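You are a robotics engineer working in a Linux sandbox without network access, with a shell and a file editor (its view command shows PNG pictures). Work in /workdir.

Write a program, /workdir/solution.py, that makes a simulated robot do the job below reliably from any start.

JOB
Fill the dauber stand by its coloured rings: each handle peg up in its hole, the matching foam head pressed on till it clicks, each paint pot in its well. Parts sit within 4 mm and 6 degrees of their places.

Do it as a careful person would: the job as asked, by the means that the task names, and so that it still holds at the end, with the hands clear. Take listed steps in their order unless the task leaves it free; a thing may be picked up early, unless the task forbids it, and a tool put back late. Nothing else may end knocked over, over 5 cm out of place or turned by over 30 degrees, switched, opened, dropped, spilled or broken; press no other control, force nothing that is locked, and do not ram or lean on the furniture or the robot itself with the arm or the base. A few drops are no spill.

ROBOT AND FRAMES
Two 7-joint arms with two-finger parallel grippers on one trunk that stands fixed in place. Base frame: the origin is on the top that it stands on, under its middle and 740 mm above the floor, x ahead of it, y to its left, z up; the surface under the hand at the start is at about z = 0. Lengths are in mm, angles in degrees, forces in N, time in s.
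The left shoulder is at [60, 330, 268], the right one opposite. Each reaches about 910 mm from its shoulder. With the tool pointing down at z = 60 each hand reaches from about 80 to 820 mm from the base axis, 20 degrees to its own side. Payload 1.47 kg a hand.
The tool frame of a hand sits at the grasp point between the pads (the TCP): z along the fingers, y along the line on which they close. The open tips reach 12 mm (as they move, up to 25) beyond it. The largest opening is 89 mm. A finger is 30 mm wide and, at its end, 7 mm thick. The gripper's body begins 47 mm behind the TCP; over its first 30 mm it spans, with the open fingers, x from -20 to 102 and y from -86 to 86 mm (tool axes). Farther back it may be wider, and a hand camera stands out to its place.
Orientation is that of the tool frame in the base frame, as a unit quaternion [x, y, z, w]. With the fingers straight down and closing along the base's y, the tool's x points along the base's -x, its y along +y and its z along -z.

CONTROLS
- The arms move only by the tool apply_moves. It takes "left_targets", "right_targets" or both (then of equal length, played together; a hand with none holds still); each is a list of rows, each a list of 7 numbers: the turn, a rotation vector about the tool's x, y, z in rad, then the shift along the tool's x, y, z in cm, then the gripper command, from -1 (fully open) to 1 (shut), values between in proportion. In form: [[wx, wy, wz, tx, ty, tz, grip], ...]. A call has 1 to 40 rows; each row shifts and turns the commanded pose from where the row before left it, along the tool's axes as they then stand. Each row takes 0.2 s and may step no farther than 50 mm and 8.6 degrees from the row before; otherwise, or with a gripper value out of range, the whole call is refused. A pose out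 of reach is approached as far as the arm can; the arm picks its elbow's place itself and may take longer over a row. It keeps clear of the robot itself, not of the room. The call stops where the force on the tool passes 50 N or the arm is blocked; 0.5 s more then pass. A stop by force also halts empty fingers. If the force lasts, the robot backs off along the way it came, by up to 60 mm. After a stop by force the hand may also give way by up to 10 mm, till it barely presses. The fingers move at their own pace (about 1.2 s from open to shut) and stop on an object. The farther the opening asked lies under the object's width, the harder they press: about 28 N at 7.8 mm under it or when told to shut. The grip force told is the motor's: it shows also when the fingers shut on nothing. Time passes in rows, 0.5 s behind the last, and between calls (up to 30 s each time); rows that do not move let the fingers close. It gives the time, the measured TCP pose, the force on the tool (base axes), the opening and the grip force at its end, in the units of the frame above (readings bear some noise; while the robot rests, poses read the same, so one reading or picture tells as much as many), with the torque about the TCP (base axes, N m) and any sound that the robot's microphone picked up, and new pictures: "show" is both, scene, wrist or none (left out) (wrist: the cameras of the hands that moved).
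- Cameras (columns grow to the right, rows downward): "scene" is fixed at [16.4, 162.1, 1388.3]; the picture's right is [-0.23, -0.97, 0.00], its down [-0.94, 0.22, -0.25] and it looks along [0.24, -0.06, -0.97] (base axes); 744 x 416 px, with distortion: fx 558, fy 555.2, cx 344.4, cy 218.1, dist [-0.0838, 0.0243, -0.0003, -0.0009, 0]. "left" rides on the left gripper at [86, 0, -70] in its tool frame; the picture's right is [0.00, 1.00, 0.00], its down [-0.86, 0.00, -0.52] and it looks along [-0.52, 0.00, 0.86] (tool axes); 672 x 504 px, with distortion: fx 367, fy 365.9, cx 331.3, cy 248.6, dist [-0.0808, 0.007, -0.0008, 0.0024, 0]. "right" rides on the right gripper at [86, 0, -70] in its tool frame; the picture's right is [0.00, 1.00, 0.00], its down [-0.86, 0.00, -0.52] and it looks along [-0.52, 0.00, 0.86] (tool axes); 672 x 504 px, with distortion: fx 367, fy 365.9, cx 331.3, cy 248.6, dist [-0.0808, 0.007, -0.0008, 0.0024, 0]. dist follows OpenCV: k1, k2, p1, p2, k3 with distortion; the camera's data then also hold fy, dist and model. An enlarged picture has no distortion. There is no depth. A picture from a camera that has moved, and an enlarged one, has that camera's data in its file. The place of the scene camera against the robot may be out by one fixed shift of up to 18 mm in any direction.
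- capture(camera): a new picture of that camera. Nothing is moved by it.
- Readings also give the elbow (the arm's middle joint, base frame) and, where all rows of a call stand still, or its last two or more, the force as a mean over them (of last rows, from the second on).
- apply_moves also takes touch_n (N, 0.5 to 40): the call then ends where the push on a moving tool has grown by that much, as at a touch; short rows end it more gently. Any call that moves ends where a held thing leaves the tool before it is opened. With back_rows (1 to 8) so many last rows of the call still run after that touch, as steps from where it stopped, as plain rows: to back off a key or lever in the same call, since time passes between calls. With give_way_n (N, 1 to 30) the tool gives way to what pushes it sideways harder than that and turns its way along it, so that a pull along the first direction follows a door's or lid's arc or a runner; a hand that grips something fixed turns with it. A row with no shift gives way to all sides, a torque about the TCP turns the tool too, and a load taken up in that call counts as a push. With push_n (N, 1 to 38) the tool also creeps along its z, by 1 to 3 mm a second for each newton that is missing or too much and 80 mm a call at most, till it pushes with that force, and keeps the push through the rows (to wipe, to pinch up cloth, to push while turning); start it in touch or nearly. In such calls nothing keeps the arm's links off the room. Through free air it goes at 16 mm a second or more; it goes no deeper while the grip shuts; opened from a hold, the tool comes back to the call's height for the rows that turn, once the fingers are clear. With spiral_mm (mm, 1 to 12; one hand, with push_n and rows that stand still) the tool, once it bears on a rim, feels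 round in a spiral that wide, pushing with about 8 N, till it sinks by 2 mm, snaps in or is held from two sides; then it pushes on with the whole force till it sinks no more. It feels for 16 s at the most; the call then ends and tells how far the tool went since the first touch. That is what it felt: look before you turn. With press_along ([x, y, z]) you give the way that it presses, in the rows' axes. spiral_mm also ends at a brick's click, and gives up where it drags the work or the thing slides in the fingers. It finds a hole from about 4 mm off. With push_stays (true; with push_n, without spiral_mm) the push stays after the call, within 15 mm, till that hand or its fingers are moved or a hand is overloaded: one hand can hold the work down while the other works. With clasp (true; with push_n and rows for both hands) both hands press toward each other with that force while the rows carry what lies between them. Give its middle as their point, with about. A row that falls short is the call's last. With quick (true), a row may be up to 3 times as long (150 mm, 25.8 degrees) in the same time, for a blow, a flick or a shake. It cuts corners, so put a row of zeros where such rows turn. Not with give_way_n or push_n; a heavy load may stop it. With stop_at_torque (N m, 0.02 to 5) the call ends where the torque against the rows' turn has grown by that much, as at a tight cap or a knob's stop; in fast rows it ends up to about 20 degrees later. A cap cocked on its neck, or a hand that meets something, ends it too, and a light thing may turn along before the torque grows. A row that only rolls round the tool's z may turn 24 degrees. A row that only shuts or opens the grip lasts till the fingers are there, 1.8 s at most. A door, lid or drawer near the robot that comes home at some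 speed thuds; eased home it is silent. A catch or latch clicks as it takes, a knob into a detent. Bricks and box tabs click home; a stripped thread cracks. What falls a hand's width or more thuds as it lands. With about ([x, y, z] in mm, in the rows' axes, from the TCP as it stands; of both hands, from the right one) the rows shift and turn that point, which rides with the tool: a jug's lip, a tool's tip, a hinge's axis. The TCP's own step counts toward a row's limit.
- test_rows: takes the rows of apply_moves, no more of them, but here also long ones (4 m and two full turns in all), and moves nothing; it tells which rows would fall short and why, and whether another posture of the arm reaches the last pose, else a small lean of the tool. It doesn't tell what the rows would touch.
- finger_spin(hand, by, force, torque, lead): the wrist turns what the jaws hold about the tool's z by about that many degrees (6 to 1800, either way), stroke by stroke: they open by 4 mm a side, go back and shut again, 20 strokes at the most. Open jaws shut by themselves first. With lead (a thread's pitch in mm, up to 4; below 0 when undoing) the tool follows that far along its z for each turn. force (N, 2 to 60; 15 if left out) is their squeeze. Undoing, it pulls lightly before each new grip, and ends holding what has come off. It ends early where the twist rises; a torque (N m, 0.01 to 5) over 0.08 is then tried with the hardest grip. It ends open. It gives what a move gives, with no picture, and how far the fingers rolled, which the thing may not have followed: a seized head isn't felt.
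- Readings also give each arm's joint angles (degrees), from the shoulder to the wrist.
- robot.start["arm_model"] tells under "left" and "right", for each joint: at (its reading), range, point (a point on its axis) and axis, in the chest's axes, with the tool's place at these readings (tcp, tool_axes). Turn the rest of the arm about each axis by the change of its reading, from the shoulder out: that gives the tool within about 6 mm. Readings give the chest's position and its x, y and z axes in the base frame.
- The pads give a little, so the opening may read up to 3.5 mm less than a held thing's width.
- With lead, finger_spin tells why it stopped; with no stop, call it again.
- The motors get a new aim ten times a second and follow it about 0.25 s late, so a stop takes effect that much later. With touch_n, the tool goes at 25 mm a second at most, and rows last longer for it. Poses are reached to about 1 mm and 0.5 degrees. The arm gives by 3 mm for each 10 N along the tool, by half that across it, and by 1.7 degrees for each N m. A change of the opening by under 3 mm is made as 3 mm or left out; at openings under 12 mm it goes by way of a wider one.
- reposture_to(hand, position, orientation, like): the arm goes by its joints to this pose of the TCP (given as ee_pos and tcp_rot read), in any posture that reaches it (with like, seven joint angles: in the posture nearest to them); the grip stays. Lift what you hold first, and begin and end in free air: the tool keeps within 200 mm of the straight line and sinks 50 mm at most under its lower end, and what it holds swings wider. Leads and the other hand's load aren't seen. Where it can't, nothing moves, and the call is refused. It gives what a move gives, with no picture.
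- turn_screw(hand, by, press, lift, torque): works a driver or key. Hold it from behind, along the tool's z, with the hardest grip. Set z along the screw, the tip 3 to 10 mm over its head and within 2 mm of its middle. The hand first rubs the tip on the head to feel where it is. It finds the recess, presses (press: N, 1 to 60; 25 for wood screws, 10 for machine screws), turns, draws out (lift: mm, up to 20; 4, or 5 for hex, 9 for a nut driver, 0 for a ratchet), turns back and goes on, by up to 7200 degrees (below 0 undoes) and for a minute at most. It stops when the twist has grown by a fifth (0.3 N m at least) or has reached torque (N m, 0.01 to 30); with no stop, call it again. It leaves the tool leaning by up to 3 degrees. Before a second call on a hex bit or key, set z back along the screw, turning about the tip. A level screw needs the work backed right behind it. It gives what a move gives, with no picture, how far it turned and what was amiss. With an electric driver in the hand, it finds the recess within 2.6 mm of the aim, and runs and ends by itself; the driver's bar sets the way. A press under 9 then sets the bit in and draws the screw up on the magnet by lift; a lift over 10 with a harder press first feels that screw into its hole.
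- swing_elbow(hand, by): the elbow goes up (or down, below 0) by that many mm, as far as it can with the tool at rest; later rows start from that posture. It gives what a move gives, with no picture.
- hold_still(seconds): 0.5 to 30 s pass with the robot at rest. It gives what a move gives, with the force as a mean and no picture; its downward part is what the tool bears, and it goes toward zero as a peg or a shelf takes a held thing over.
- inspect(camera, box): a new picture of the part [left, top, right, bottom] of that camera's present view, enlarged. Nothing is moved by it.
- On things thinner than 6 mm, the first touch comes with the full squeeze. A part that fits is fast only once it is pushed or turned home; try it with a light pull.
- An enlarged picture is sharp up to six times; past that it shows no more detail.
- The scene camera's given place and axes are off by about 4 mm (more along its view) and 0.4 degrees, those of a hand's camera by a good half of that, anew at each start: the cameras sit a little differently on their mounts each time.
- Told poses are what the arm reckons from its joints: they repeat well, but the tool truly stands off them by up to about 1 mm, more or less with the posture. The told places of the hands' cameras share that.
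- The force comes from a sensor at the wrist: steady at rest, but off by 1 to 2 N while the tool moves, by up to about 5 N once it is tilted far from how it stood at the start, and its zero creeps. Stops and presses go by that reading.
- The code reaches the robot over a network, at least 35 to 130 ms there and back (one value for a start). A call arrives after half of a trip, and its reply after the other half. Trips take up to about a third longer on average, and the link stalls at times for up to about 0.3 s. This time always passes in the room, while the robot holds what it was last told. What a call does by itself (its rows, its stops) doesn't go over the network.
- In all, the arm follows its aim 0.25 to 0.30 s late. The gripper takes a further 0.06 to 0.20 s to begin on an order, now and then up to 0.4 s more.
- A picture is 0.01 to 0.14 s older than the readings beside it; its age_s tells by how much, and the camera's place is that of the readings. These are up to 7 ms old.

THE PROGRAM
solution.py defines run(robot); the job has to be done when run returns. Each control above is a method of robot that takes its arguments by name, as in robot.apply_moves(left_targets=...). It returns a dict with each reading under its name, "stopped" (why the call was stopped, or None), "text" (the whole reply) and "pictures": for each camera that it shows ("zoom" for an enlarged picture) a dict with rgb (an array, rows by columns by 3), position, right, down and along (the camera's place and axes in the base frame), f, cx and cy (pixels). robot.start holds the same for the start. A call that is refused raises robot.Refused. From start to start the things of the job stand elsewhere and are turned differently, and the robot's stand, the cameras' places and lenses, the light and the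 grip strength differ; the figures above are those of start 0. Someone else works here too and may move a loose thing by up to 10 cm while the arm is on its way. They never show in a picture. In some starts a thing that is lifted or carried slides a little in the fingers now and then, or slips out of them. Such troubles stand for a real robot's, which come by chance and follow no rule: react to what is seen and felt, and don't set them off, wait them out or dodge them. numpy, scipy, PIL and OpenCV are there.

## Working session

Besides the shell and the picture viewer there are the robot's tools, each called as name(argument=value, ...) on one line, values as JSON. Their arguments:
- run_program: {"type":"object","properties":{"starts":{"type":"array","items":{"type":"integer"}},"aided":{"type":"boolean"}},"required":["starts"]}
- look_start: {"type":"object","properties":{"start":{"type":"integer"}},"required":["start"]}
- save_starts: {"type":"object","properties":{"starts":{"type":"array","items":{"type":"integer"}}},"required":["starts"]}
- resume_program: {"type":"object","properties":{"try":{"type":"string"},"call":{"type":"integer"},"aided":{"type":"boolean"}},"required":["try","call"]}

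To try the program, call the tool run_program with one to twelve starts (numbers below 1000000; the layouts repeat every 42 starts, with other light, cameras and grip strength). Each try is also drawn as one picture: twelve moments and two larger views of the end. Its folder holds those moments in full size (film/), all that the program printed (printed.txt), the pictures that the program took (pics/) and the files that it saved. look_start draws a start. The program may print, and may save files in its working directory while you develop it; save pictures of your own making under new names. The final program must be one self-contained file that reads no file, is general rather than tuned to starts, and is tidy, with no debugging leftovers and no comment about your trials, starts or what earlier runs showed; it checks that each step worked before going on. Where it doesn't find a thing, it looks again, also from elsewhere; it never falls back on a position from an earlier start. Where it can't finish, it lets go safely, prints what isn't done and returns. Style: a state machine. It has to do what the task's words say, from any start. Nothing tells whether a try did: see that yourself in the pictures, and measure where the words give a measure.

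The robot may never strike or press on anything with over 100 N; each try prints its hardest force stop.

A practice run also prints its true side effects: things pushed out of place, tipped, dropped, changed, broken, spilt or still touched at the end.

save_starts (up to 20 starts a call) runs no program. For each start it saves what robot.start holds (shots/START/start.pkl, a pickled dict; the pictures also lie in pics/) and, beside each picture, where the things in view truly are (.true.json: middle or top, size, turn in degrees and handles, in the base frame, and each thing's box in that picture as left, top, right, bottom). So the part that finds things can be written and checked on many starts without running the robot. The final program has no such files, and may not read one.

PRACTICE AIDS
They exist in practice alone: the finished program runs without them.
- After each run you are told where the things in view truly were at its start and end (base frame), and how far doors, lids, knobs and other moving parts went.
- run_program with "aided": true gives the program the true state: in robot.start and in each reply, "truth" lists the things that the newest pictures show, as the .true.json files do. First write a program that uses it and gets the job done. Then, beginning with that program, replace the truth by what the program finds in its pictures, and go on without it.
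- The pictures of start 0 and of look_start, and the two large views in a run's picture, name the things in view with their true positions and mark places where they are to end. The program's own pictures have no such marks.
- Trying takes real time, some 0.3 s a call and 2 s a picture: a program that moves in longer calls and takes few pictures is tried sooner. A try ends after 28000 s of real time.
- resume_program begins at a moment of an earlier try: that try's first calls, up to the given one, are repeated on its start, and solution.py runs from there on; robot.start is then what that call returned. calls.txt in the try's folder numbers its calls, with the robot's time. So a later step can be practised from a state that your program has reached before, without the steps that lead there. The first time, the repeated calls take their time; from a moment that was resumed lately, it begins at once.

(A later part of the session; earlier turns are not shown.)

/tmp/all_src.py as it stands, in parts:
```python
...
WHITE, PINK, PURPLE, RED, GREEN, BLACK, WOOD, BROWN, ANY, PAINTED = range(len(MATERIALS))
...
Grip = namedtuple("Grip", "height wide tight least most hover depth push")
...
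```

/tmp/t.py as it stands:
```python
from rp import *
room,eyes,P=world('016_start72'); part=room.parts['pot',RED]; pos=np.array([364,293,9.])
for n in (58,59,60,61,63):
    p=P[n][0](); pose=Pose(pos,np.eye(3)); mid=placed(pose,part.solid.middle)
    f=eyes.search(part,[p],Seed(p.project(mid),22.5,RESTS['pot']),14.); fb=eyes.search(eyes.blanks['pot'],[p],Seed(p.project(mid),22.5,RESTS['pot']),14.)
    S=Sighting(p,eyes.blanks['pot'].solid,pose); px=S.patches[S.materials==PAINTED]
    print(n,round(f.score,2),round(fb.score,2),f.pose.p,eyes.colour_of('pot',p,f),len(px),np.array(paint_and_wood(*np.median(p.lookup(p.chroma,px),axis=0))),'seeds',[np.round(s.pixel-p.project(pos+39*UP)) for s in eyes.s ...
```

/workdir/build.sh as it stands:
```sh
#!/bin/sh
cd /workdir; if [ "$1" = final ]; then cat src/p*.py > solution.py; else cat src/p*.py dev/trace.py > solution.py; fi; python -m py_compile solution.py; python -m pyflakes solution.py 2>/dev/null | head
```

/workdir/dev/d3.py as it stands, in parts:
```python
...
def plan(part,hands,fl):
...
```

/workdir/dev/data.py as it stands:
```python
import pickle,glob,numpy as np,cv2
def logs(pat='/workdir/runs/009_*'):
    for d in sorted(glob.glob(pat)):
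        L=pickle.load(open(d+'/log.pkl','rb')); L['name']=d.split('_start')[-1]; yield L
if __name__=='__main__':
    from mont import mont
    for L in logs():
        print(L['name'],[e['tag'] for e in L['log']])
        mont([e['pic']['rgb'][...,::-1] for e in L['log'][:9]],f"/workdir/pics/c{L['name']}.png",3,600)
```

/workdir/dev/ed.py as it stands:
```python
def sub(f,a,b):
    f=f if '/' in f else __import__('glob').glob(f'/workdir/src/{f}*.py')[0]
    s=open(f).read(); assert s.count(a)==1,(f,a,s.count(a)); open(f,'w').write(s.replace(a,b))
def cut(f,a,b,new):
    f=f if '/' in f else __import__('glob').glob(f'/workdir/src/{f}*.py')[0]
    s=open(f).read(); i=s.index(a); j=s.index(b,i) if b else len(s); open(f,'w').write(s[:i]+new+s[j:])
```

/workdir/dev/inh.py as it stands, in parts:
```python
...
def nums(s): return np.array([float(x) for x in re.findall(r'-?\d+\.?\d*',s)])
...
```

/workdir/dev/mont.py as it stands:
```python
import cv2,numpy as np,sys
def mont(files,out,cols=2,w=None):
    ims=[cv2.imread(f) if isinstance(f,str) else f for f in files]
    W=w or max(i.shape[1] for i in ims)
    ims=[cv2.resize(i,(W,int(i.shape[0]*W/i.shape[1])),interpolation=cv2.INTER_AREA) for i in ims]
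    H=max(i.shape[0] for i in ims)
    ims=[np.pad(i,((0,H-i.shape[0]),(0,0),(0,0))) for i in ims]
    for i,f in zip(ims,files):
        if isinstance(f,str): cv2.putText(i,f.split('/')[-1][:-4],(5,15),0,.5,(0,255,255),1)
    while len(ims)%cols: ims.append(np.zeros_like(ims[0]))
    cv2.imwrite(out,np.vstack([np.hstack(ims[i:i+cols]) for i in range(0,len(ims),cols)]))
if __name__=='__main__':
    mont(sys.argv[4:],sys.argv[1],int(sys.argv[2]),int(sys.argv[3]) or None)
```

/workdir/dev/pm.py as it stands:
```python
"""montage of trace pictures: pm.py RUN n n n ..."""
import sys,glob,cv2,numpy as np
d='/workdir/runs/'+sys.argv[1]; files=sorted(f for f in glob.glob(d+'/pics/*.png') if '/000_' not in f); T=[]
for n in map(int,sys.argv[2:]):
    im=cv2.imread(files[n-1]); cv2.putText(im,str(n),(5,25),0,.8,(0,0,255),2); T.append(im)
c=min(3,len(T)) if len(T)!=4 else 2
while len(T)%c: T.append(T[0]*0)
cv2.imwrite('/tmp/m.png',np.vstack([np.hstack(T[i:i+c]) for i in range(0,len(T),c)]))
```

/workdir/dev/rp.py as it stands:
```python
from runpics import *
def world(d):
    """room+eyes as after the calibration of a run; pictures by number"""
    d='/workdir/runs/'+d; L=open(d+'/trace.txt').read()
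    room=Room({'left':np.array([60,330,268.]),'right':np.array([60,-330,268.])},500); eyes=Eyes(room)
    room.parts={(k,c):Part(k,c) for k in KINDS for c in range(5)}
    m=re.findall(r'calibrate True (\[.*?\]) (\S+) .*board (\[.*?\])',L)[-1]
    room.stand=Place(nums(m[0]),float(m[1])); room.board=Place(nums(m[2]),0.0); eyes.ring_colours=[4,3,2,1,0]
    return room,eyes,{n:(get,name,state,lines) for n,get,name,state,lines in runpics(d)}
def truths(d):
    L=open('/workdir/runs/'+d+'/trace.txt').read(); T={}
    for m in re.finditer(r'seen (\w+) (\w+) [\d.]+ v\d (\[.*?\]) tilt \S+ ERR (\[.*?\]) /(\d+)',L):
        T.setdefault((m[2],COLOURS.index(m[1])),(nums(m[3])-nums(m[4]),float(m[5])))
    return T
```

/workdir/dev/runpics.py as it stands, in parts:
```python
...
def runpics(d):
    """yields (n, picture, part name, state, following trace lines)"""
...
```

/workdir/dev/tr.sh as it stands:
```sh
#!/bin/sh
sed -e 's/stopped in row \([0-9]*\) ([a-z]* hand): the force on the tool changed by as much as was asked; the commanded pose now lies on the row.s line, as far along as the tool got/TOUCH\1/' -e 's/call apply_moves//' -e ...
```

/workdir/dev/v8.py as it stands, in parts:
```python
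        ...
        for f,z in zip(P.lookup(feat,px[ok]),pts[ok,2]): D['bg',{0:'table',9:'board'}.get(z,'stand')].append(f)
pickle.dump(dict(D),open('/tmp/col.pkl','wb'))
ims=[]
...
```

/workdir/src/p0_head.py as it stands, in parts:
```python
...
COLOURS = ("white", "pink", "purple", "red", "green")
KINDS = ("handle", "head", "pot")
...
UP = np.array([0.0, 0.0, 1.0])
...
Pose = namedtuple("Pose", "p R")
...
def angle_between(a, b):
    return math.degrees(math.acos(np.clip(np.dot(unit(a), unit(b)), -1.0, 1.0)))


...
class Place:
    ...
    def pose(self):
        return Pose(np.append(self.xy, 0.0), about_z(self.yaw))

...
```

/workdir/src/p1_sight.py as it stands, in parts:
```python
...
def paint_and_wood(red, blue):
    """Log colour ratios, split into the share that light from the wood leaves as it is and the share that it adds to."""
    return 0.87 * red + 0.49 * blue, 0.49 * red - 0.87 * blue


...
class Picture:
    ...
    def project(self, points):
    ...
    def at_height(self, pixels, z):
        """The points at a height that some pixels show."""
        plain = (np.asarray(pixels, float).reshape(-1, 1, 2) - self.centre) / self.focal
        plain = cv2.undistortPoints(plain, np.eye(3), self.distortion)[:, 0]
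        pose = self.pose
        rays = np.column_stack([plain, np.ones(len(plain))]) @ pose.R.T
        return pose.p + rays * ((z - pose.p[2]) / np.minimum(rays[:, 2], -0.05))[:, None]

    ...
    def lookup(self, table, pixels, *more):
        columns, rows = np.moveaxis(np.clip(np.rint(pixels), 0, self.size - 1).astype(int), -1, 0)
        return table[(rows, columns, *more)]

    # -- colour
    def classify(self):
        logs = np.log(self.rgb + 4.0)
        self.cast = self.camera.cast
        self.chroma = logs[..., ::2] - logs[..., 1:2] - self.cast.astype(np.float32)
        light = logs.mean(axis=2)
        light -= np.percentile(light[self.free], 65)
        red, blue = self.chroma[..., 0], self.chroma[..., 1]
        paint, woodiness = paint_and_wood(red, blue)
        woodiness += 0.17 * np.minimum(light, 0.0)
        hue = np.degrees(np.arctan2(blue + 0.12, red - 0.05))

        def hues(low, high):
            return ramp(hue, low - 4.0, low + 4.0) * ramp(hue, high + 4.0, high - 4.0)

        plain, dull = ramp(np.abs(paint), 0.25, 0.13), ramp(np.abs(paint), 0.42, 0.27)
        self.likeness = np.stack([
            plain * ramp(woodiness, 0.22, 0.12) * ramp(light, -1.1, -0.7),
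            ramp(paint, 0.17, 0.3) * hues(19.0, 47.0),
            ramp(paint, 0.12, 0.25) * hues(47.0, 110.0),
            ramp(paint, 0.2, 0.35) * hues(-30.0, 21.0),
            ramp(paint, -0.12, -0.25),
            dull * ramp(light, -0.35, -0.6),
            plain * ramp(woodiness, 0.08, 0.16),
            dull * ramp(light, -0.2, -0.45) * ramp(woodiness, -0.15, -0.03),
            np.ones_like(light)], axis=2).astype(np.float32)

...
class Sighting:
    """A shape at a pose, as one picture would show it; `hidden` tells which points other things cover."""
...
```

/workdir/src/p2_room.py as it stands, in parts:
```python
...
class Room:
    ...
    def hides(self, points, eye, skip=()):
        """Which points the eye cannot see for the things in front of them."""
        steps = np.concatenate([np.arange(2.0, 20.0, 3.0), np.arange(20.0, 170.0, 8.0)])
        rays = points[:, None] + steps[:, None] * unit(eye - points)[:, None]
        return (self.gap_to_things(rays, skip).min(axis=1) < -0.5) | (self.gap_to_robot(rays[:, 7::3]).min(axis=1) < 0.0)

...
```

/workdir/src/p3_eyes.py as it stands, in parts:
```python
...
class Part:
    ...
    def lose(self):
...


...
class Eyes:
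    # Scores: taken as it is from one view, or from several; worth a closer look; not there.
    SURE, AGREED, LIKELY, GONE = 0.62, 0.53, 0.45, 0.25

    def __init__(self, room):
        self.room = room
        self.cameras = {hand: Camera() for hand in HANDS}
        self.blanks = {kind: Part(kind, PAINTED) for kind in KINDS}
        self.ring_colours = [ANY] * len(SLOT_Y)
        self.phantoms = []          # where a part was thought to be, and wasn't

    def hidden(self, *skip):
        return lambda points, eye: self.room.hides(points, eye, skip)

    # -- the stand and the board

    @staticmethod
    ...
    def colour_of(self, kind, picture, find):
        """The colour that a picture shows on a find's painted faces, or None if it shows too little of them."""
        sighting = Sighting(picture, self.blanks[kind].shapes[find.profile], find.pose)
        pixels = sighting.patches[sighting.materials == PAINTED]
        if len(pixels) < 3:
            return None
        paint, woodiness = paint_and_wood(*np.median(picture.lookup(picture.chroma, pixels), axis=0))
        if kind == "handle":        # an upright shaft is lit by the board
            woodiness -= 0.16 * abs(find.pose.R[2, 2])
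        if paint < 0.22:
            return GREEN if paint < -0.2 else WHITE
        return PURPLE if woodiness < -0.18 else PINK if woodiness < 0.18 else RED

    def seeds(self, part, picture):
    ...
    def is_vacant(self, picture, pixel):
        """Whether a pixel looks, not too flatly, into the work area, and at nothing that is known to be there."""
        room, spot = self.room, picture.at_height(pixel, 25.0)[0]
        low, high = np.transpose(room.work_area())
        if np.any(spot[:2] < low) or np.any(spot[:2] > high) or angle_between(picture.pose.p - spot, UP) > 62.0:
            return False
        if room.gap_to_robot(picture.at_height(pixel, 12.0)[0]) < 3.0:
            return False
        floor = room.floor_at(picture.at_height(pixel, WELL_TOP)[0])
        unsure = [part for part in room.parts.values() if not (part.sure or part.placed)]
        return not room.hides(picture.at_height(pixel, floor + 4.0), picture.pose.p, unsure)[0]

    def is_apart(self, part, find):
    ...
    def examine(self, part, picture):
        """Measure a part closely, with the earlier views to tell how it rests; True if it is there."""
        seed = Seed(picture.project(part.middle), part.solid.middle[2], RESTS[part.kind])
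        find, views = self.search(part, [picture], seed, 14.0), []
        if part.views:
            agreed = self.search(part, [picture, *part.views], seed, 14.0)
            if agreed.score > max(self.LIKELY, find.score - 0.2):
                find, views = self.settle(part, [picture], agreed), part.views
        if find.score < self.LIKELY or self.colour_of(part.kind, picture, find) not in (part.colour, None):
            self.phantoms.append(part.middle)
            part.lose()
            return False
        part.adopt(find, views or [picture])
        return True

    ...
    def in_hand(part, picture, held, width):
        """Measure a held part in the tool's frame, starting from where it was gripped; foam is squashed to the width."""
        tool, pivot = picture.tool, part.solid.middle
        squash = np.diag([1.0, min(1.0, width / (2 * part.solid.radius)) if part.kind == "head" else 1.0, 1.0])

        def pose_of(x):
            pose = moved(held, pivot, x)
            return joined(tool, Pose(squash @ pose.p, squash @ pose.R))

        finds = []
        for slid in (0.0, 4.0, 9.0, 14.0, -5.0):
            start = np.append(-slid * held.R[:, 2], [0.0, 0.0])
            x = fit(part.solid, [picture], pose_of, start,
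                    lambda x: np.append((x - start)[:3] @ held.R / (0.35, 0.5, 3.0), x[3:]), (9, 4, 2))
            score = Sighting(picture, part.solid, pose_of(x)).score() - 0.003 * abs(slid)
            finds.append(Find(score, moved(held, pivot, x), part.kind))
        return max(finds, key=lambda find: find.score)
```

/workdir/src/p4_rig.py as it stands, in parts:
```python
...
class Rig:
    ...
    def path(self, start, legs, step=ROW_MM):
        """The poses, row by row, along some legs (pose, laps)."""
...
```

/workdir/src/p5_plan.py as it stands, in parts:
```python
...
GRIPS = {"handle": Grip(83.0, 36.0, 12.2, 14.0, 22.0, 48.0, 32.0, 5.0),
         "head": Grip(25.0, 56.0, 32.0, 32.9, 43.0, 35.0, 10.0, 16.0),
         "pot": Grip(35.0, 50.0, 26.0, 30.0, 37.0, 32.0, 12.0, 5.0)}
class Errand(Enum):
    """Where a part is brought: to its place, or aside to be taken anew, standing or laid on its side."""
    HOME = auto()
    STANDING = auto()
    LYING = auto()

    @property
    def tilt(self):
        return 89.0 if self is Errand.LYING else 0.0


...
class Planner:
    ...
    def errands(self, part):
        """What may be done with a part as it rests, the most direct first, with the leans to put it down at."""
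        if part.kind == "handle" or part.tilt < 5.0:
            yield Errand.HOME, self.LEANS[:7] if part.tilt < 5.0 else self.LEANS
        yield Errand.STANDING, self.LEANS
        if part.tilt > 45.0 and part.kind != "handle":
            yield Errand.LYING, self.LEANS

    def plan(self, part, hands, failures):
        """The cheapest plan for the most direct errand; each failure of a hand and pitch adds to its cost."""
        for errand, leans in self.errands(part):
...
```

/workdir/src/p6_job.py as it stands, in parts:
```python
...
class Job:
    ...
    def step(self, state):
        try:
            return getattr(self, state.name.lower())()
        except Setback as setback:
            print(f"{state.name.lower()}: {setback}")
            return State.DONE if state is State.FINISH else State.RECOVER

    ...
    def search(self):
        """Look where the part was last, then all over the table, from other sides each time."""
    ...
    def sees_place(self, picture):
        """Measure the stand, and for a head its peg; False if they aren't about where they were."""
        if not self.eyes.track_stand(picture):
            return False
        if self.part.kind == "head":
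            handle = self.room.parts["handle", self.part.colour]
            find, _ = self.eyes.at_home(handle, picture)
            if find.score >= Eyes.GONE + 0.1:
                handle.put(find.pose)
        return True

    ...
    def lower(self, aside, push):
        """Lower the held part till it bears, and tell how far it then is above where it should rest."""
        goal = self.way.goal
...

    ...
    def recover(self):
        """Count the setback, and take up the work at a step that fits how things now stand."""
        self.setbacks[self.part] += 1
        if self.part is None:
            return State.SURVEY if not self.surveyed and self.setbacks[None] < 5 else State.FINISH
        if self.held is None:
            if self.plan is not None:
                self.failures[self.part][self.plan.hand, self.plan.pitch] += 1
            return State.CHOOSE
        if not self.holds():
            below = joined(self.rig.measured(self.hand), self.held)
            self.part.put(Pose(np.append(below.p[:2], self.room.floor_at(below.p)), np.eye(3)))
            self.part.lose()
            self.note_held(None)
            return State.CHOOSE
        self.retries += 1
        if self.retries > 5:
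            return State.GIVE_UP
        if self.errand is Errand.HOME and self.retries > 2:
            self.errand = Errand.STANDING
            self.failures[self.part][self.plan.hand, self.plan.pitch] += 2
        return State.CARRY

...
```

```bash
cd /workdir && cp -r src src_old4 && cp /tmp/t.py dev/t4.py && cd dev && python t4.py; cat runpics.py; cd ..; python dev/pm.py 016_start72 58 59 60 61 62 63
```

```text
58 0.48 0.6 [363.77 292.81   9.01] 1 14 [0.44 0.13] seeds [array([ -49., -138.]), array([  4., -79.]), array([20., -1.])] lid [159.35  95.07  99.56] [0.47 0.12]
59 0.65 0.77 [363.6  293.32   9.  ] 3 32 [0.72 0.29] seeds [array([ -5., -38.]), array([ 0., -4.]), array([86.,  5.])] lid [140.18  61.46  63.66] [0.76 0.11]
60 0.74 0.83 [364.01 292.97   8.99] 3 32 [0.96 0.42] seeds [array([ -41., -230.]), array([ 120., -159.]), array([   2., -115.])] lid [128.85  40.33  42.5 ] [1.07 0.12]
61 0.75 0.85 [363.95 292.84   8.99] 3 34 [0.96 0.41] seeds [array([-299., -196.]), array([ 47., -71.]), array([-139.,  -73.])] lid [127.31  39.73  42.21] [1.07 0.13]
63 0.66 0.78 [363.77 293.19   9.  ] 3 19 [0.65 0.25] seeds [array([ 181., -210.]), array([  12., -227.]), array([  1., -41.])] lid [139.81  64.6   66.31] [0.71 0.1 ]
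from vis import *
import re,json,os
from PIL import Image
def nums(s): return np.array([float(x) for x in re.findall(r'-?\d+\.?\d*(?:e-?\d+)?',s)])
def runpics(d):
    """yields (n, picture, part name, state, following trace lines)"""
    L=open(d+'/trace.txt').read().splitlines(); files=sorted(f for f in glob.glob(d+'/pics/*.png') if '/000_' not in f)
    cams={h:Camera() for h in HANDS}; hand=None
    for l in L:
        if l.strip().startswith('pic '): hand=l.split()[2]
        if 'calibrate True' in l:
            c=cams[hand]; m=re.search(r'mount (\[.*?\]) (\[.*?\]) cast (\[.*?\])',l); c.mount=Pose(nums(m[1]),c.told_mount.R@turn(np.radians(nums(m[2])))); c.cast=nums(m[3])
    state=name=''
    for i,l in enumerate(L):
        if l[:1].isupper(): w=l.split(); state,name=w[0],' '.join(w[1:3])
        m=re.match(r'\s+pic (\d+) (\w+) tcp (\[.*?\]) w ([\d.]+)',l)
        if m:
            j=i+1
            while j<len(L) and not L[j].strip().startswith('pic '): j+=1
            def get(m=m):
                f=files[int(m[1])-1]; data=json.load(open(f[:-3]+'json')); data['rgb']=np.array(Image.open(f).convert('RGB')); assert m[2] in f
                P=Picture(data,cams[m[2]],nums(m[3]),float(m[4])); P.raw=data['rgb']; P.width=float(m[4]); return P
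            yield int(m[1]),get,name,state,L[i:j]
def inhand_cases(d):
    for n,get,name,state,lines in runpics(d):
        for l in lines:
            m=re.search(r'in_hand ([\d.]+) foot (\[.*?\]) was (\[.*?\]) axis (\[.*?\]) was (\[.*?\]) (\[.*?\]) tilt [\d.]+ ERR (\[.*?\])',l)
            if m:
                a=np.radians(nums(m[5])); ax=np.array([a[0],a[1],-np.sqrt(max(0,1-a@a))]); w=name.split()
                yield n,get,Part(w[1],COLOURS.index(w[0])),Pose(nums(m[3]),frame_around(ax)),nums(m[6])-nums(m[7])
```

View /tmp/m.png

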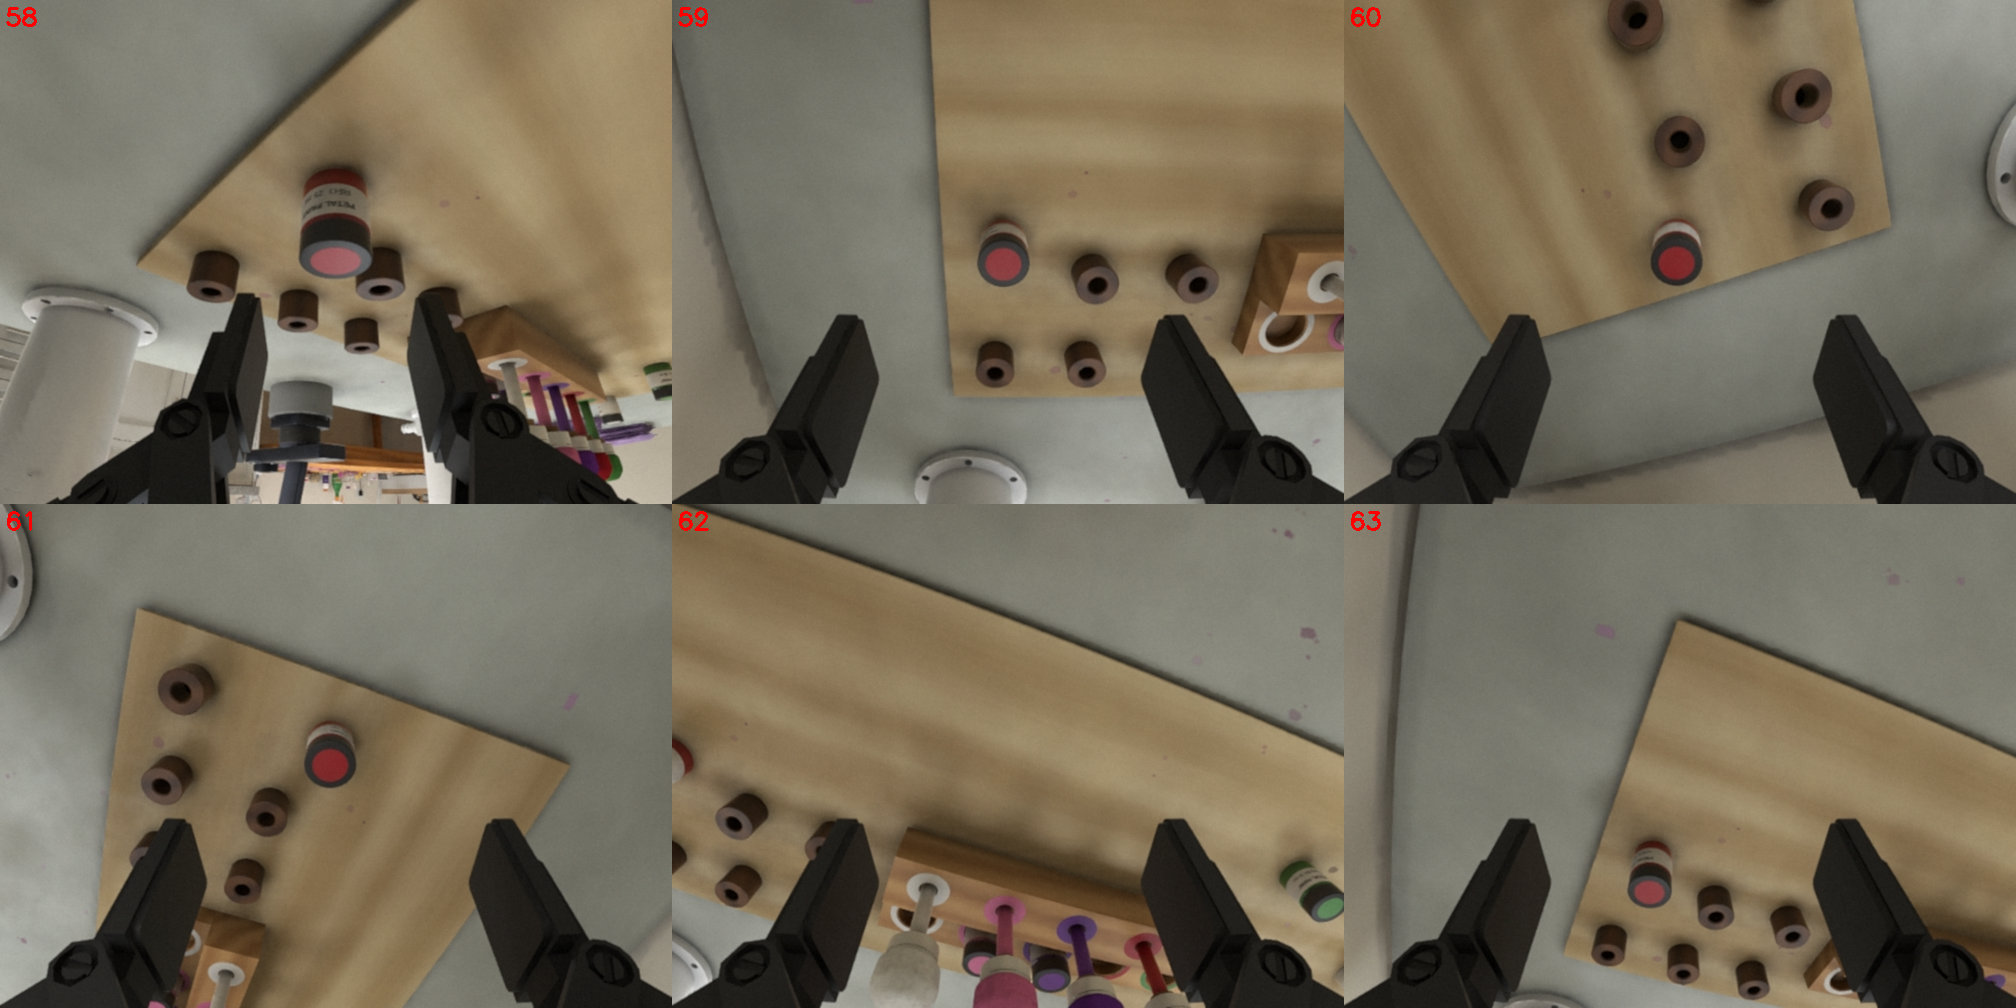

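```bash
cd /workdir && grep -n -A70 "pic 57 " runs/016_start72/trace.txt | dev/tr.sh | cut -c1-180; tail -20 runs/016_start72/printed.txt
```

```text
291: pic 57 left [469.8, -278.0, 117.4] w 49.9 yaw -90 lean 24 track 3.1 0.48
292- examine False 0.00 pot v0 [ 472.8 -309.7 31.4] tilt 0.2 ERR [ 33.8 -42.7 -0.6] /0
293- >> the green pot is not where it was seen
294-CHOOSE green pot t 647.9
295-APPROACH red pot t 647.9
296- plan left pitch 24.0 HOME cost 29
297- pic 58 left [387.6, 316.4, 115.9] w 49.9 yaw -135 lean 24 track 1.2 0.13
298- examine False 0.00 pot v0 [364.3 293. 31.5] tilt 0.1 ERR [ 0.3 0. -0.5] /0
299- >> the red pot is not where it was seen
300-CHOOSE red pot t 656.6
301-SEARCH red pot t 656.6
302- pic 59 left [387.8, 291.0, 186.3] w 88.8 yaw -180 lean -9 track 0.4 0.13
303- at_home red pot 0.00 share 0.00 [ 292.7 -134.6 37.5] tilt 0.0 ERR [ -71.3 -427.6 5.5] /0
304- pic 60 left [354.1, 272.1, 186.2] w 88.8 yaw 70 lean -9 track 0.5 0.25
305- at_home red pot 0.00 share 0.00 [ 292.7 -134.6 37.5] tilt 0.0 ERR [ -71.3 -427.6 5.5] /0
306- pic 61 left [358.8, 315.5, 187.0] w 88.8 yaw -70 lean -9 track 0.9 0.12
307- at_home red pot 0.00 share 0.00 [ 292.7 -134.6 37.5] tilt 0.0 ERR [ -71.3 -427.6 5.5] /0
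308- pic 62 left [492.2, 45.9, 186.5] w 88.8 yaw -160 lean -9 track 0.3 0.11
309- at_home red pot 0.00 share 0.39 [ 292.3 -134. 37.5] tilt 0.0 ERR [ -71.7 -427. 5.5] /0
310- pic 63 left [492.8, 316.7, 185.9] w 88.8 yaw -160 lean -9 track 1.0 0.11
311- at_home red pot 0.00 share 0.00 [ 292.7 -134.6 37.5] tilt 0.0 ERR [ -71.3 -427.6 5.5] /0
312- pic 64 left [324.6, 328.0, 177.3] w 88.8 yaw -160 lean 4 track 0.2 0.50
313- at_home red pot 0.00 share 0.00 [ 292.7 -134.6 37.5] tilt 0.0 ERR [ -71.3 -427.6 5.5] /0
314- pic 65 left [233.0, 66.2, 185.5] w 88.8 yaw -160 lean -9 track 1.2 0.34
315- at_home red pot 0.02 share 0.73 [ 294.6 -134.1 37.5] tilt 0.0 ERR [ -69.4 -427.1 5.5] /0
316- >> a view is left out: no way for the left hand
317- >> a view is left out: no way for the left hand
318- pic 66 right [493.2, -169.9, 187.9] w 88.8 yaw -160 lean -9 track 1.5 0.24
319- at_home red pot 0.04 share 0.25 [ 292.8 -134.3 37.5] tilt 0.0 ERR [ -71.2 -427.3 5.5] /0
320- pic 67 right [491.3, -441.9, 187.6] w 88.8 yaw -160 lean -9 track 1.6 0.08
321- at_home red pot 0.00 share 0.00 [ 292.7 -134.6 37.5] tilt 0.0 ERR [ -71.3 -427.6 5.5] /0
322- pic 68 right [293.4, -439.9, 187.2] w 88.8 yaw -160 lean -9 track 1.5 0.11
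323- at_home red pot 0.00 share 0.00 [ 292.7 -134.6 37.5] tilt 0.0 ERR [ -71.3 -427.6 5.5] /0
324- pic 69 right [265.5, -180.0, 178.2] w 88.8 yaw -160 lean 4 track 0.9 0.25
325- at_home red pot 0.07 share 0.78 [ 292.1 -134.8 37.5] tilt 0.1 ERR [ -71.9 -427.8 5.5] /0
326- pic 70 right [116.1, -108.9, 177.3] w 88.8 yaw -160 lean 4 track 0.8 0.24
327- at_home red pot 0.00 share 0.00 [ 292.7 -134.6 37.5] tilt 0.0 ERR [ -71.3 -427.6 5.5] /0
328- pic 71 right [53.3, -484.9, 188.8] w 88.8 yaw -140 lean -21 track 0.5 0.13
329- at_home red pot 0.00 share 0.00 [ 292.7 -134.6 37.5] tilt 0.0 ERR [ -71.3 -427.6 5.5] /0
330- >> search: the red pot is nowhere to be seen
331- !! SETBACK
332- cpu 19
333-RECOVER red pot t 742.3
334-CHOOSE red pot t 742.3
335-SEARCH red pot t 742.3
336- pic 72 left [372.2, 314.2, 186.3] w 88.8 yaw -105 lean -9 track 0.6 0.17
337- at_home red pot 0.00 share 0.00 [ 292.7 -134.6 37.5] tilt 0.0 ERR [ -71.3 -427.6 5.5] /0
338- pic 73 left [383.1, 277.8, 186.4] w 88.8 yaw 145 lean -9 track 1.1 0.44
339- at_home red pot 0.00 share 0.00 [ 292.7 -134.6 37.5] tilt 0.0 ERR [ -71.3 -427.6 5.5] /0
340- pic 74 left [342.0, 285.7, 186.6] w 88.8 yaw 25 lean -9 track 0.9 0.38
341- at_home red pot 0.00 share 0.00 [ 292.7 -134.6 37.5] tilt 0.0 ERR [ -71.3 -427.6 5.5] /0
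342- pic 75 right [468.0, -156.8, 186.1] w 88.8 yaw -85 lean -9 track 1.8 0.24
343- at_home red pot 0.08 share 0.34 [ 293.7 -136.1 37.5] tilt 0.0 ERR [ -70.3 -429.1 5.5] /0
344- pic 76 right [466.9, -426.1, 188.2] w 88.8 yaw -85 lean -9 track 1.2 0.19
345- at_home red pot 0.00 share 0.00 [ 292.7 -134.6 37.5] tilt 0.0 ERR [ -71.3 -427.6 5.5] /0
346- pic 77 right [267.7, -425.8, 187.7] w 88.8 yaw -85 lean -9 track 0.7 0.16
347- at_home red pot 0.00 share 0.00 [ 292.7 -134.6 37.5] tilt 0.0 ERR [ -71.3 -427.6 5.5] /0
348- pic 78 right [202.6, -140.9, 178.3] w 88.8 yaw -85 lean 4 track 1.8 0.35
349- at_home red pot 0.09 share 0.82 [ 296.6 -136.9 37.6] tilt 0.2 ERR [ -67.4 -429.9 5.6] /0
350- pic 79 right [54.3, -71.4, 177.1] w 88.8 yaw -85 lean 4 track 0.7 0.20
351- at_home red pot 0.06 share 0.73 [ 291.7 -134.5 37.5] tilt 0.0 ERR [ -72.3 -427.5 5.5] /0
352- call reposture_to {'hand': 'right'} t 809.1 stopped: None [] z [ 65.7 -486. 289.7] w 88.8 F [-0.5, -0.4, 0.1]
353- pic 80 right [65.6, -486.4, 188.7] w 88.8 yaw -45 lean -21 track 0.4 0.17
354- at_home red pot 0.00 share 0.00 [ 292.7 -134.6 37.5] tilt 0.0 ERR [ -71.3 -427.6 5.5] /0
355- call reposture_to {'hand': 'right'} t 822.0 stopped: None [] z [467.3 64.6 289.8] w 88.8 F [0.0, -0.6, 0.1]
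356- pic 81 right [467.5, 64.5, 187.3] w 88.8 yaw -85 lean -9 track 0.2 0.13
357- at_home red pot 0.00 share 0.00 [ 292.7 -134.6 37.5] tilt 0.0 ERR [ -71.3 -427.6 5.5] /0
358- pic 82 left [470.3, 332.5, 185.5] w 88.8 yaw -85 lean -9 track 1.2 0.37
359- at_home red pot 0.00 share 0.00 [ 292.7 -134.6 37.5] tilt 0.0 ERR [ -71.3 -427.6 5.5] /0
360- pic 83 left [269.6, 333.0, 186.9] w 88.8 yaw -85 lean -9 track 0.7 0.17
361- at_home red pot 0.00 share 0.00 [ 292.7 -134.6 37.5] tilt 0.0 ERR [ -71.3 -427.6 5.5] /0
search: the red pot is nowhere to be seen
a view is left out: no way for the left hand
a view is left out: no way for the left hand
search: the red pot is nowhere to be seen
a view is left out: no way for the left hand
a view is left out: no way for the left hand
search: the red pot is nowhere to be seen
a view is left out: no way for the left hand
a view is left out: no way for the left hand
search: the red pot is nowhere to be seen
a view is left out: no way for the left hand
a view is left out: no way for the left hand
search: the red pot is nowhere to be seen
a view is left out: no way for the left hand
a view is left out: no way for the left hand
search: the red pot is nowhere to be seen
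a view is left out: no way for the left hand
a view is left out: no way for the left hand
search: the red pot is nowhere to be seen
Not done: red pot
```

```bash
cd /workdir/dev && cat vis.py | head -30; cat > t5.py <<'E'
from rp import *
import pickle
out=[]
for d in sorted(os.listdir('/workdir/runs')):
    if not os.path.exists(f'/workdir/runs/{d}/trace.txt') or d[:3] not in('008','009','012','013','014','015','016'): continue
    try: R=list(runpics('/workdir/runs/'+d))
    except Exception as e: print(d,'skip',e); continue
    for n,get,name,state,lines in R:
        for l in lines:
            m=re.search(r'examine (\w+) ([\d.]+) (pot|head|handle in socket) v\d (\[.*?\]) tilt ([\d.]+) ERR (\[.*?\]) /(\d+)',l)
            if not m or int(m[7])>3 or np.abs(nums(m[6])).max()>4: continue
            w=name.split(); kind=w[1]; c=COLOURS.index(w[0]); 
            try: p=get()
            except Exception as e: continue
            sh=Part(kind,PAINTED).shapes[m[3]]; pose=Pose(nums(m[4])-sh.middle,np.eye(3))
            S=Sighting(p,sh,pose); px=S.patches[S.materials==PAINTED]
            if len(px)<3: continue
            ang=angle_between(p.pose.p-pose.p,UP)
            ch=np.median(p.lookup(p.chroma,px),axis=0)
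            lid=p.lookup(p.chroma,p.project(pose.p+sh.length*UP))
            out.append((d,n,kind,c,ang,ch,lid,float(m[2])))
pickle.dump(out,open('/tmp/col.pkl','wb')); print(len(out))
for kind in KINDS:
    for c in range(5):
        r=[o for o in out if o[2]==kind and o[3]==c]
        if not r: continue
        pw=np.array([paint_and_wood(*o[5]) for o in r]); ang=np.array([o[4] for o in r])
        hue=np.degrees(np.arctan2(pw[:,1],pw[:,0]))
        print(kind,COLOURS[c],len(r),'paint',pw[:,0].min().round(2),pw[:,0].max().round(2),'wood',pw[:,1].min().round(2),pw[:,1].max().round(2),'hue',hue.min().round(),hue.max().round(),'ang',ang.min().round(),ang.max().round(),'score',np.sort([o[7] for o in r])[:4])
E
python t5.py
```

```text
"""dev helpers: load solution pieces, make Pictures from logs, overlays"""
import numpy as np,cv2,pickle,glob,sys,time
from mont import mont
from data import logs
np.set_printoptions(precision=2,suppress=True,linewidth=220)
src=''.join(open(f).read() for f in sorted(glob.glob('/workdir/src/p*.py')))
open('/tmp/all_src.py','w').write(src)
exec(compile(src,'/tmp/all_src.py','exec'),globals())
def pictures(L,cams=None):
    cams=cams or {h:Camera() for h in HANDS}; out=[]
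    for h in HANDS:
        es=[e for e in L['log'] if e['hand']==h]; m=cams[h].told_mount
        def tcp(e):
            c=e['pic']; return c['position']-np.column_stack([c['right'],c['down'],c['along']])@m.R.T@m.p
        off=np.mean([tcp(e)-e['pose'][0] for e in es],0)
        for e in es:
            P=Picture(e['pic'],cams[h],tcp(e)-off,e['width']); P.tag=e['tag']; P.hand=h; P.raw=e['pic']['rgb']; out.append(P)
    return out,cams
def overlay(P,sights,zoom=3,box=None):
    if box is None:
        px=np.vstack([s.pixels for s in sights]); c=(px.min(0)+px.max(0))/2; r=(px.max(0)-px.min(0)).max()/2+10; box=(*(c-r),*(c+r)); zoom=300/(2*r)
    x0,y0,x1,y1=box; M=np.array([[zoom,0,-zoom*x0],[0,zoom,-zoom*y0]],float)
    im=cv2.warpAffine(np.ascontiguousarray(P.raw[...,::-1]),M,(int(round((x1-x0)*zoom)),int(round((y1-y0)*zoom))),flags=cv2.INTER_CUBIC)
    for s in sights:
        for i,p in enumerate(s.pixels):
            q=1 if s.quality is None else s.quality[i]
            cv2.circle(im,tuple(np.rint((p-[x0,y0])*zoom*16).astype(int)),16,(0,int(255*q),int(255*(1-q))),-1,cv2.LINE_AA,4)
    return im
def label(im,t): cv2.putText(im,t,(3,14),0,.45,(0,255,255),1); return im
def calib(L,Ps,h,extra=False):
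165
handle white 10 paint 0.0 0.01 wood 0.13 0.18 hue 85.0 90.0 ang 20.0 21.0 score [0.7  0.7  0.71 0.75]
handle pink 10 paint 0.59 0.65 wood 0.17 0.21 hue 15.0 19.0 ang 20.0 26.0 score [0.66 0.73 0.73 0.75]
handle purple 10 paint 0.57 0.64 wood -0.19 -0.14 hue -17.0 -13.0 ang 20.0 21.0 score [0.62 0.64 0.64 0.64]
handle red 10 paint 0.66 0.8 wood 0.59 0.66 hue 37.0 43.0 ang 21.0 26.0 score [0.75 0.77 0.78 0.78]
handle green 10 paint -0.59 -0.48 wood 0.43 0.48 hue 135.0 143.0 ang 21.0 26.0 score [0.76 0.8  0.8  0.81]
head white 13 paint -0.02 -0.0 wood -0.01 0.09 hue -111.0 165.0 ang 5.0 48.0 score [0.53 0.55 0.57 0.6 ]
head pink 10 paint 0.68 0.72 wood -0.02 0.06 hue -1.0 5.0 ang 25.0 27.0 score [0.73 0.73 0.77 0.77]
head purple 10 paint 1.05 1.12 wood -0.52 -0.44 hue -26.0 -22.0 ang 36.0 48.0 score [0.77 0.78 0.8  0.8 ]
head red 9 paint 1.32 1.47 wood 0.47 0.6 hue 19.0 22.0 ang 6.0 48.0 score [0.74 0.77 0.79 0.81]
head green 10 paint -0.83 -0.81 wood 0.25 0.35 hue 157.0 163.0 ang 26.0 27.0 score [0.83 0.84 0.84 0.84]
pot white 12 paint -0.01 0.0 wood -0.03 0.03 hue -177.0 102.0 ang 10.0 47.0 score [0.62 0.7  0.82 0.83]
pot pink 15 paint 0.37 0.65 wood -0.03 0.06 hue -5.0 5.0 ang 39.0 46.0 score [0.48 0.82 0.82 0.82]
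pot purple 9 paint 0.44 0.75 wood -0.41 -0.3 hue -35.0 -27.0 ang 35.0 47.0 score [0.45 0.73 0.76 0.77]
pot red 8 paint 0.44 0.92 wood 0.13 0.44 hue 16.0 27.0 ang 25.0 46.0 score [0.   0.55 0.73 0.84]
pot green 19 paint -0.69 -0.46 wood 0.09 0.26 hue 158.0 169.0 ang 40.0 47.0 score [0.78 0.78 0.86 0.87]
```

```bash
cd /workdir && cat > /tmp/e1.py <<'E'
from ed import *
# unsure parts hide nothing
sub('p3','''    def hidden(self, *skip):
        return lambda points, eye: self.room.hides(points, eye, skip)
''','''    def hidden(self, *skip):
        """Tells which points are covered by other things, of those that are surely there."""
        skip += tuple(part for part in self.room.parts.values() if not (part.sure or part.placed))
        return lambda points, eye: self.room.hides(points, eye, skip)
''')
sub('p3','''        unsure = [part for part in room.parts.values() if not (part.sure or part.placed)]
        return not room.hides(picture.at_height(pixel, floor + 4.0), picture.pose.p, unsure)[0]
''','''        return not self.hidden()(picture.at_height(pixel, floor + 4.0), picture.pose.p)[0]
''')
sub('p3','''        return PURPLE if woodiness < -0.18 else PINK if woodiness < 0.18 else RED
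''','''        limit = min(0.18, 0.22 * paint) if kind == "pot" else 0.18      # glare makes a lid pale
        return PURPLE if woodiness < -limit else PINK if woodiness < limit else RED
''')
sub('p3','''        if find.score < self.LIKELY or self.colour_of(part.kind, picture, find) not in (part.colour, None):
''','''        expected = find.score and part.sure and math.dist(find.pose.p, part.pose.p) < 4.0
        if (find.score < (self.POSSIBLE if expected else self.LIKELY)
                or self.colour_of(part.kind, picture, find) not in (part.colour, None)):
''')
sub('p3','''    # Scores: taken as it is from one view, or from several; worth a closer look; not there.
    SURE, AGREED, LIKELY, GONE = 0.62, 0.53, 0.45, 0.25
''','''    # Scores: taken as it is from one view, or from several; worth a closer look; enough where it is expected; not there.
    SURE, AGREED, LIKELY, POSSIBLE, GONE = 0.62, 0.53, 0.45, 0.35, 0.25
''')
sub('p6','Eyes.GONE + 0.1','Eyes.POSSIBLE')
sub('p5','Grip(25.0, 56.0, 32.0, 32.9, 43.0,','Grip(25.0, 56.0, 20.0, 24.0, 43.0,')
sub('p3','(0.0, 4.0, 9.0, 14.0, -5.0)','(0.0, 4.0, 9.0, 14.0, -5.0, -10.0)')
sub('p6','''            if self.plan is not None:
                self.failures[self.part][self.plan.hand, self.plan.pitch] += 1
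''','''            if self.plan is None:       # nothing could be done with the part as it was seen: look at it anew
                self.part.lose()
            else:
                self.failures[self.part][self.plan.hand, self.plan.pitch] += 1
''')
sub('p6','''        except Setback as setback:
            print(f"{state.name.lower()}: {setback}")''','''        except (Setback, ValueError) as setback:    # a ValueError comes from a fit that has too little to go by
            print(f"{state.name.lower()}: {setback}")''')
sub('p5','''    """Where a part is brought: to its place, or aside to be taken anew, standing or laid on its side."""
    HOME = auto()
    STANDING = auto()
    LYING = auto()

    @property
    def tilt(self):
        return 89.0 if self is Errand.LYING else 0.0
''','''    """Where a part is brought: to its place, or to a free spot where it is taken anew."""
    HOME = auto()
    STANDING = auto()
    LYING = auto()
    UPSIDE_DOWN = auto()

    @property
    def tilt(self):
        return {Errand.LYING: 89.0, Errand.UPSIDE_DOWN: 180.0}.get(self, 0.0)
''')
sub('p5','''            yield Errand.LYING, self.LEANS
''','''            yield Errand.LYING, self.LEANS
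        if part.tilt > 135.0:
            yield Errand.UPSIDE_DOWN, self.LEANS[:3]
''')
sub('p1','np.ones_like(light)], axis=2).astype(np.float32)','np.ones_like(light)], axis=2).astype(np.float16)')
sub('p1','''        return table[(rows, columns, *more)]
''','''        values = table[(rows, columns, *more)]
        return values.astype(np.float32) if values.dtype == np.float16 else values
''')
E
PYTHONPATH=dev python /tmp/e1.py && ./build.sh && cd dev && python t4.py; cat d3.py; cat inh.py; ls /workdir/runs/020_start55 /workdir/runs/019_start55
```

```text
58 0.48 0.6 [363.77 292.81   9.01] 3 14 [0.44 0.13] seeds [array([ -49., -138.]), array([  4., -79.]), array([20., -1.])] lid [159.35  95.07  99.56] [0.47 0.12]
59 0.65 0.77 [363.6  293.32   9.  ] 3 32 [0.72 0.29] seeds [array([ -5., -38.]), array([ 0., -4.]), array([86.,  5.])] lid [140.18  61.46  63.66] [0.76 0.11]
60 0.74 0.83 [364.01 292.97   8.99] 3 32 [0.96 0.42] seeds [array([ -41., -230.]), array([ 120., -159.]), array([   2., -115.])] lid [128.85  40.33  42.5 ] [1.07 0.12]
61 0.75 0.85 [363.95 292.84   8.99] 3 34 [0.96 0.41] seeds [array([-299., -196.]), array([ 47., -71.]), array([-139.,  -73.])] lid [127.31  39.73  42.21] [1.07 0.13]
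63 0.66 0.78 [363.77 293.19   9.  ] 3 19 [0.65 0.25] seeds [array([ 181., -210.]), array([  12., -227.]), array([  1., -41.])] lid [139.81  64.6   66.31] [0.71 0.1 ]
from sim import *
np.set_printoptions(precision=0,suppress=True,linewidth=200)
f,job=make(int(sys.argv[1])); rig=job.rig; room=job.room; pl=job.planner; name=sys.argv[2]
p0=pl.plan
def plan(part,hands,fl):
    if part.name!=name: return p0(part,hands,fl)
    print(part.name,part.middle,part.axis*100,'home',job.eyes.home_of(part).p,'walls',room.wall_limits())
    for errand,leans in pl.errands(part):
      for h in hands:
        s=''
        for lean in leans:
            pitch=lean+math.copysign(errand.tilt,lean); g,hv,_=pl.grasps(part,pitch)
            gap=room.hand_clearance(g,hand_balls(GRIPS[part.kind].wide),[part]).max() if len(g.p) else np.nan
            picks=pl.pick_ways(h,part,pitch,True); puts=len(g.p) and pl.place_ways(h,part,relative(Pose(g.p[0],g.R[0]),part.pose),errand,True)
            s+=f" {pitch:.0f}:g{gap:.0f}/{round(picks[0].cost) if picks else '-'}/{round(puts[0].cost) if puts else '-'}"
        print(errand.name,h,s)
    sys.exit()
pl.plan=plan; job.run()
import re,sys,glob,numpy as np
def nums(s): return np.array([float(x) for x in re.findall(r'-?\d+\.?\d*',s)])
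for d in sorted(sum((glob.glob(f'/workdir/runs/{a}*') for a in sys.argv[2:]),[])):
    try: L=open(d+'/trace.txt').read().splitlines()
    except: continue
    name='';first=False; out=[]
    for i,l in enumerate(L):
        if l.startswith('GRASP'): name=' '.join(l.split()[1:3]); first=True
        if l.strip().startswith('pic'): w=re.search(r' w ([\d.]+) yaw (\S+) lean (\S+)',l)
        m=re.search(r'in_hand ([\d.]+) foot (\[.*?\]) was (\[.*?\]) axis (\[.*?\]) was (\[.*?\]) (\[.*?\]) tilt [\d.]+ ERR (\[.*?\])',l)
        if m and first and sys.argv[1] in name:
            first=False; a=np.radians(nums(m[5])); ax=np.array([a[0],a[1],-np.sqrt(max(0,1-a@a))]); up=(nums(m[2])-nums(m[3]))@ax; e=nums(m[7])
            out.append(f"{name[:3]} l{w[3]} w{w[1]} s{m[1]} up{up-e[2]:.0f}" + (f" E{e[2]:.0f}" if abs(e[2])>1.5 else '')+(f" XY{np.hypot(*e[:2]):.1f}" if np.hypot(*e[:2])>2 else ''))
    if out: print(d.split('/')[-1][2:].replace('_start',':'),' | '.join(out))
/workdir/runs/019_start55:
calls.txt
film
film.png
pics
printed.txt
solution.py

/workdir/runs/020_start55:
calls.txt
film
film.png
pics
printed.txt
solution.py
```

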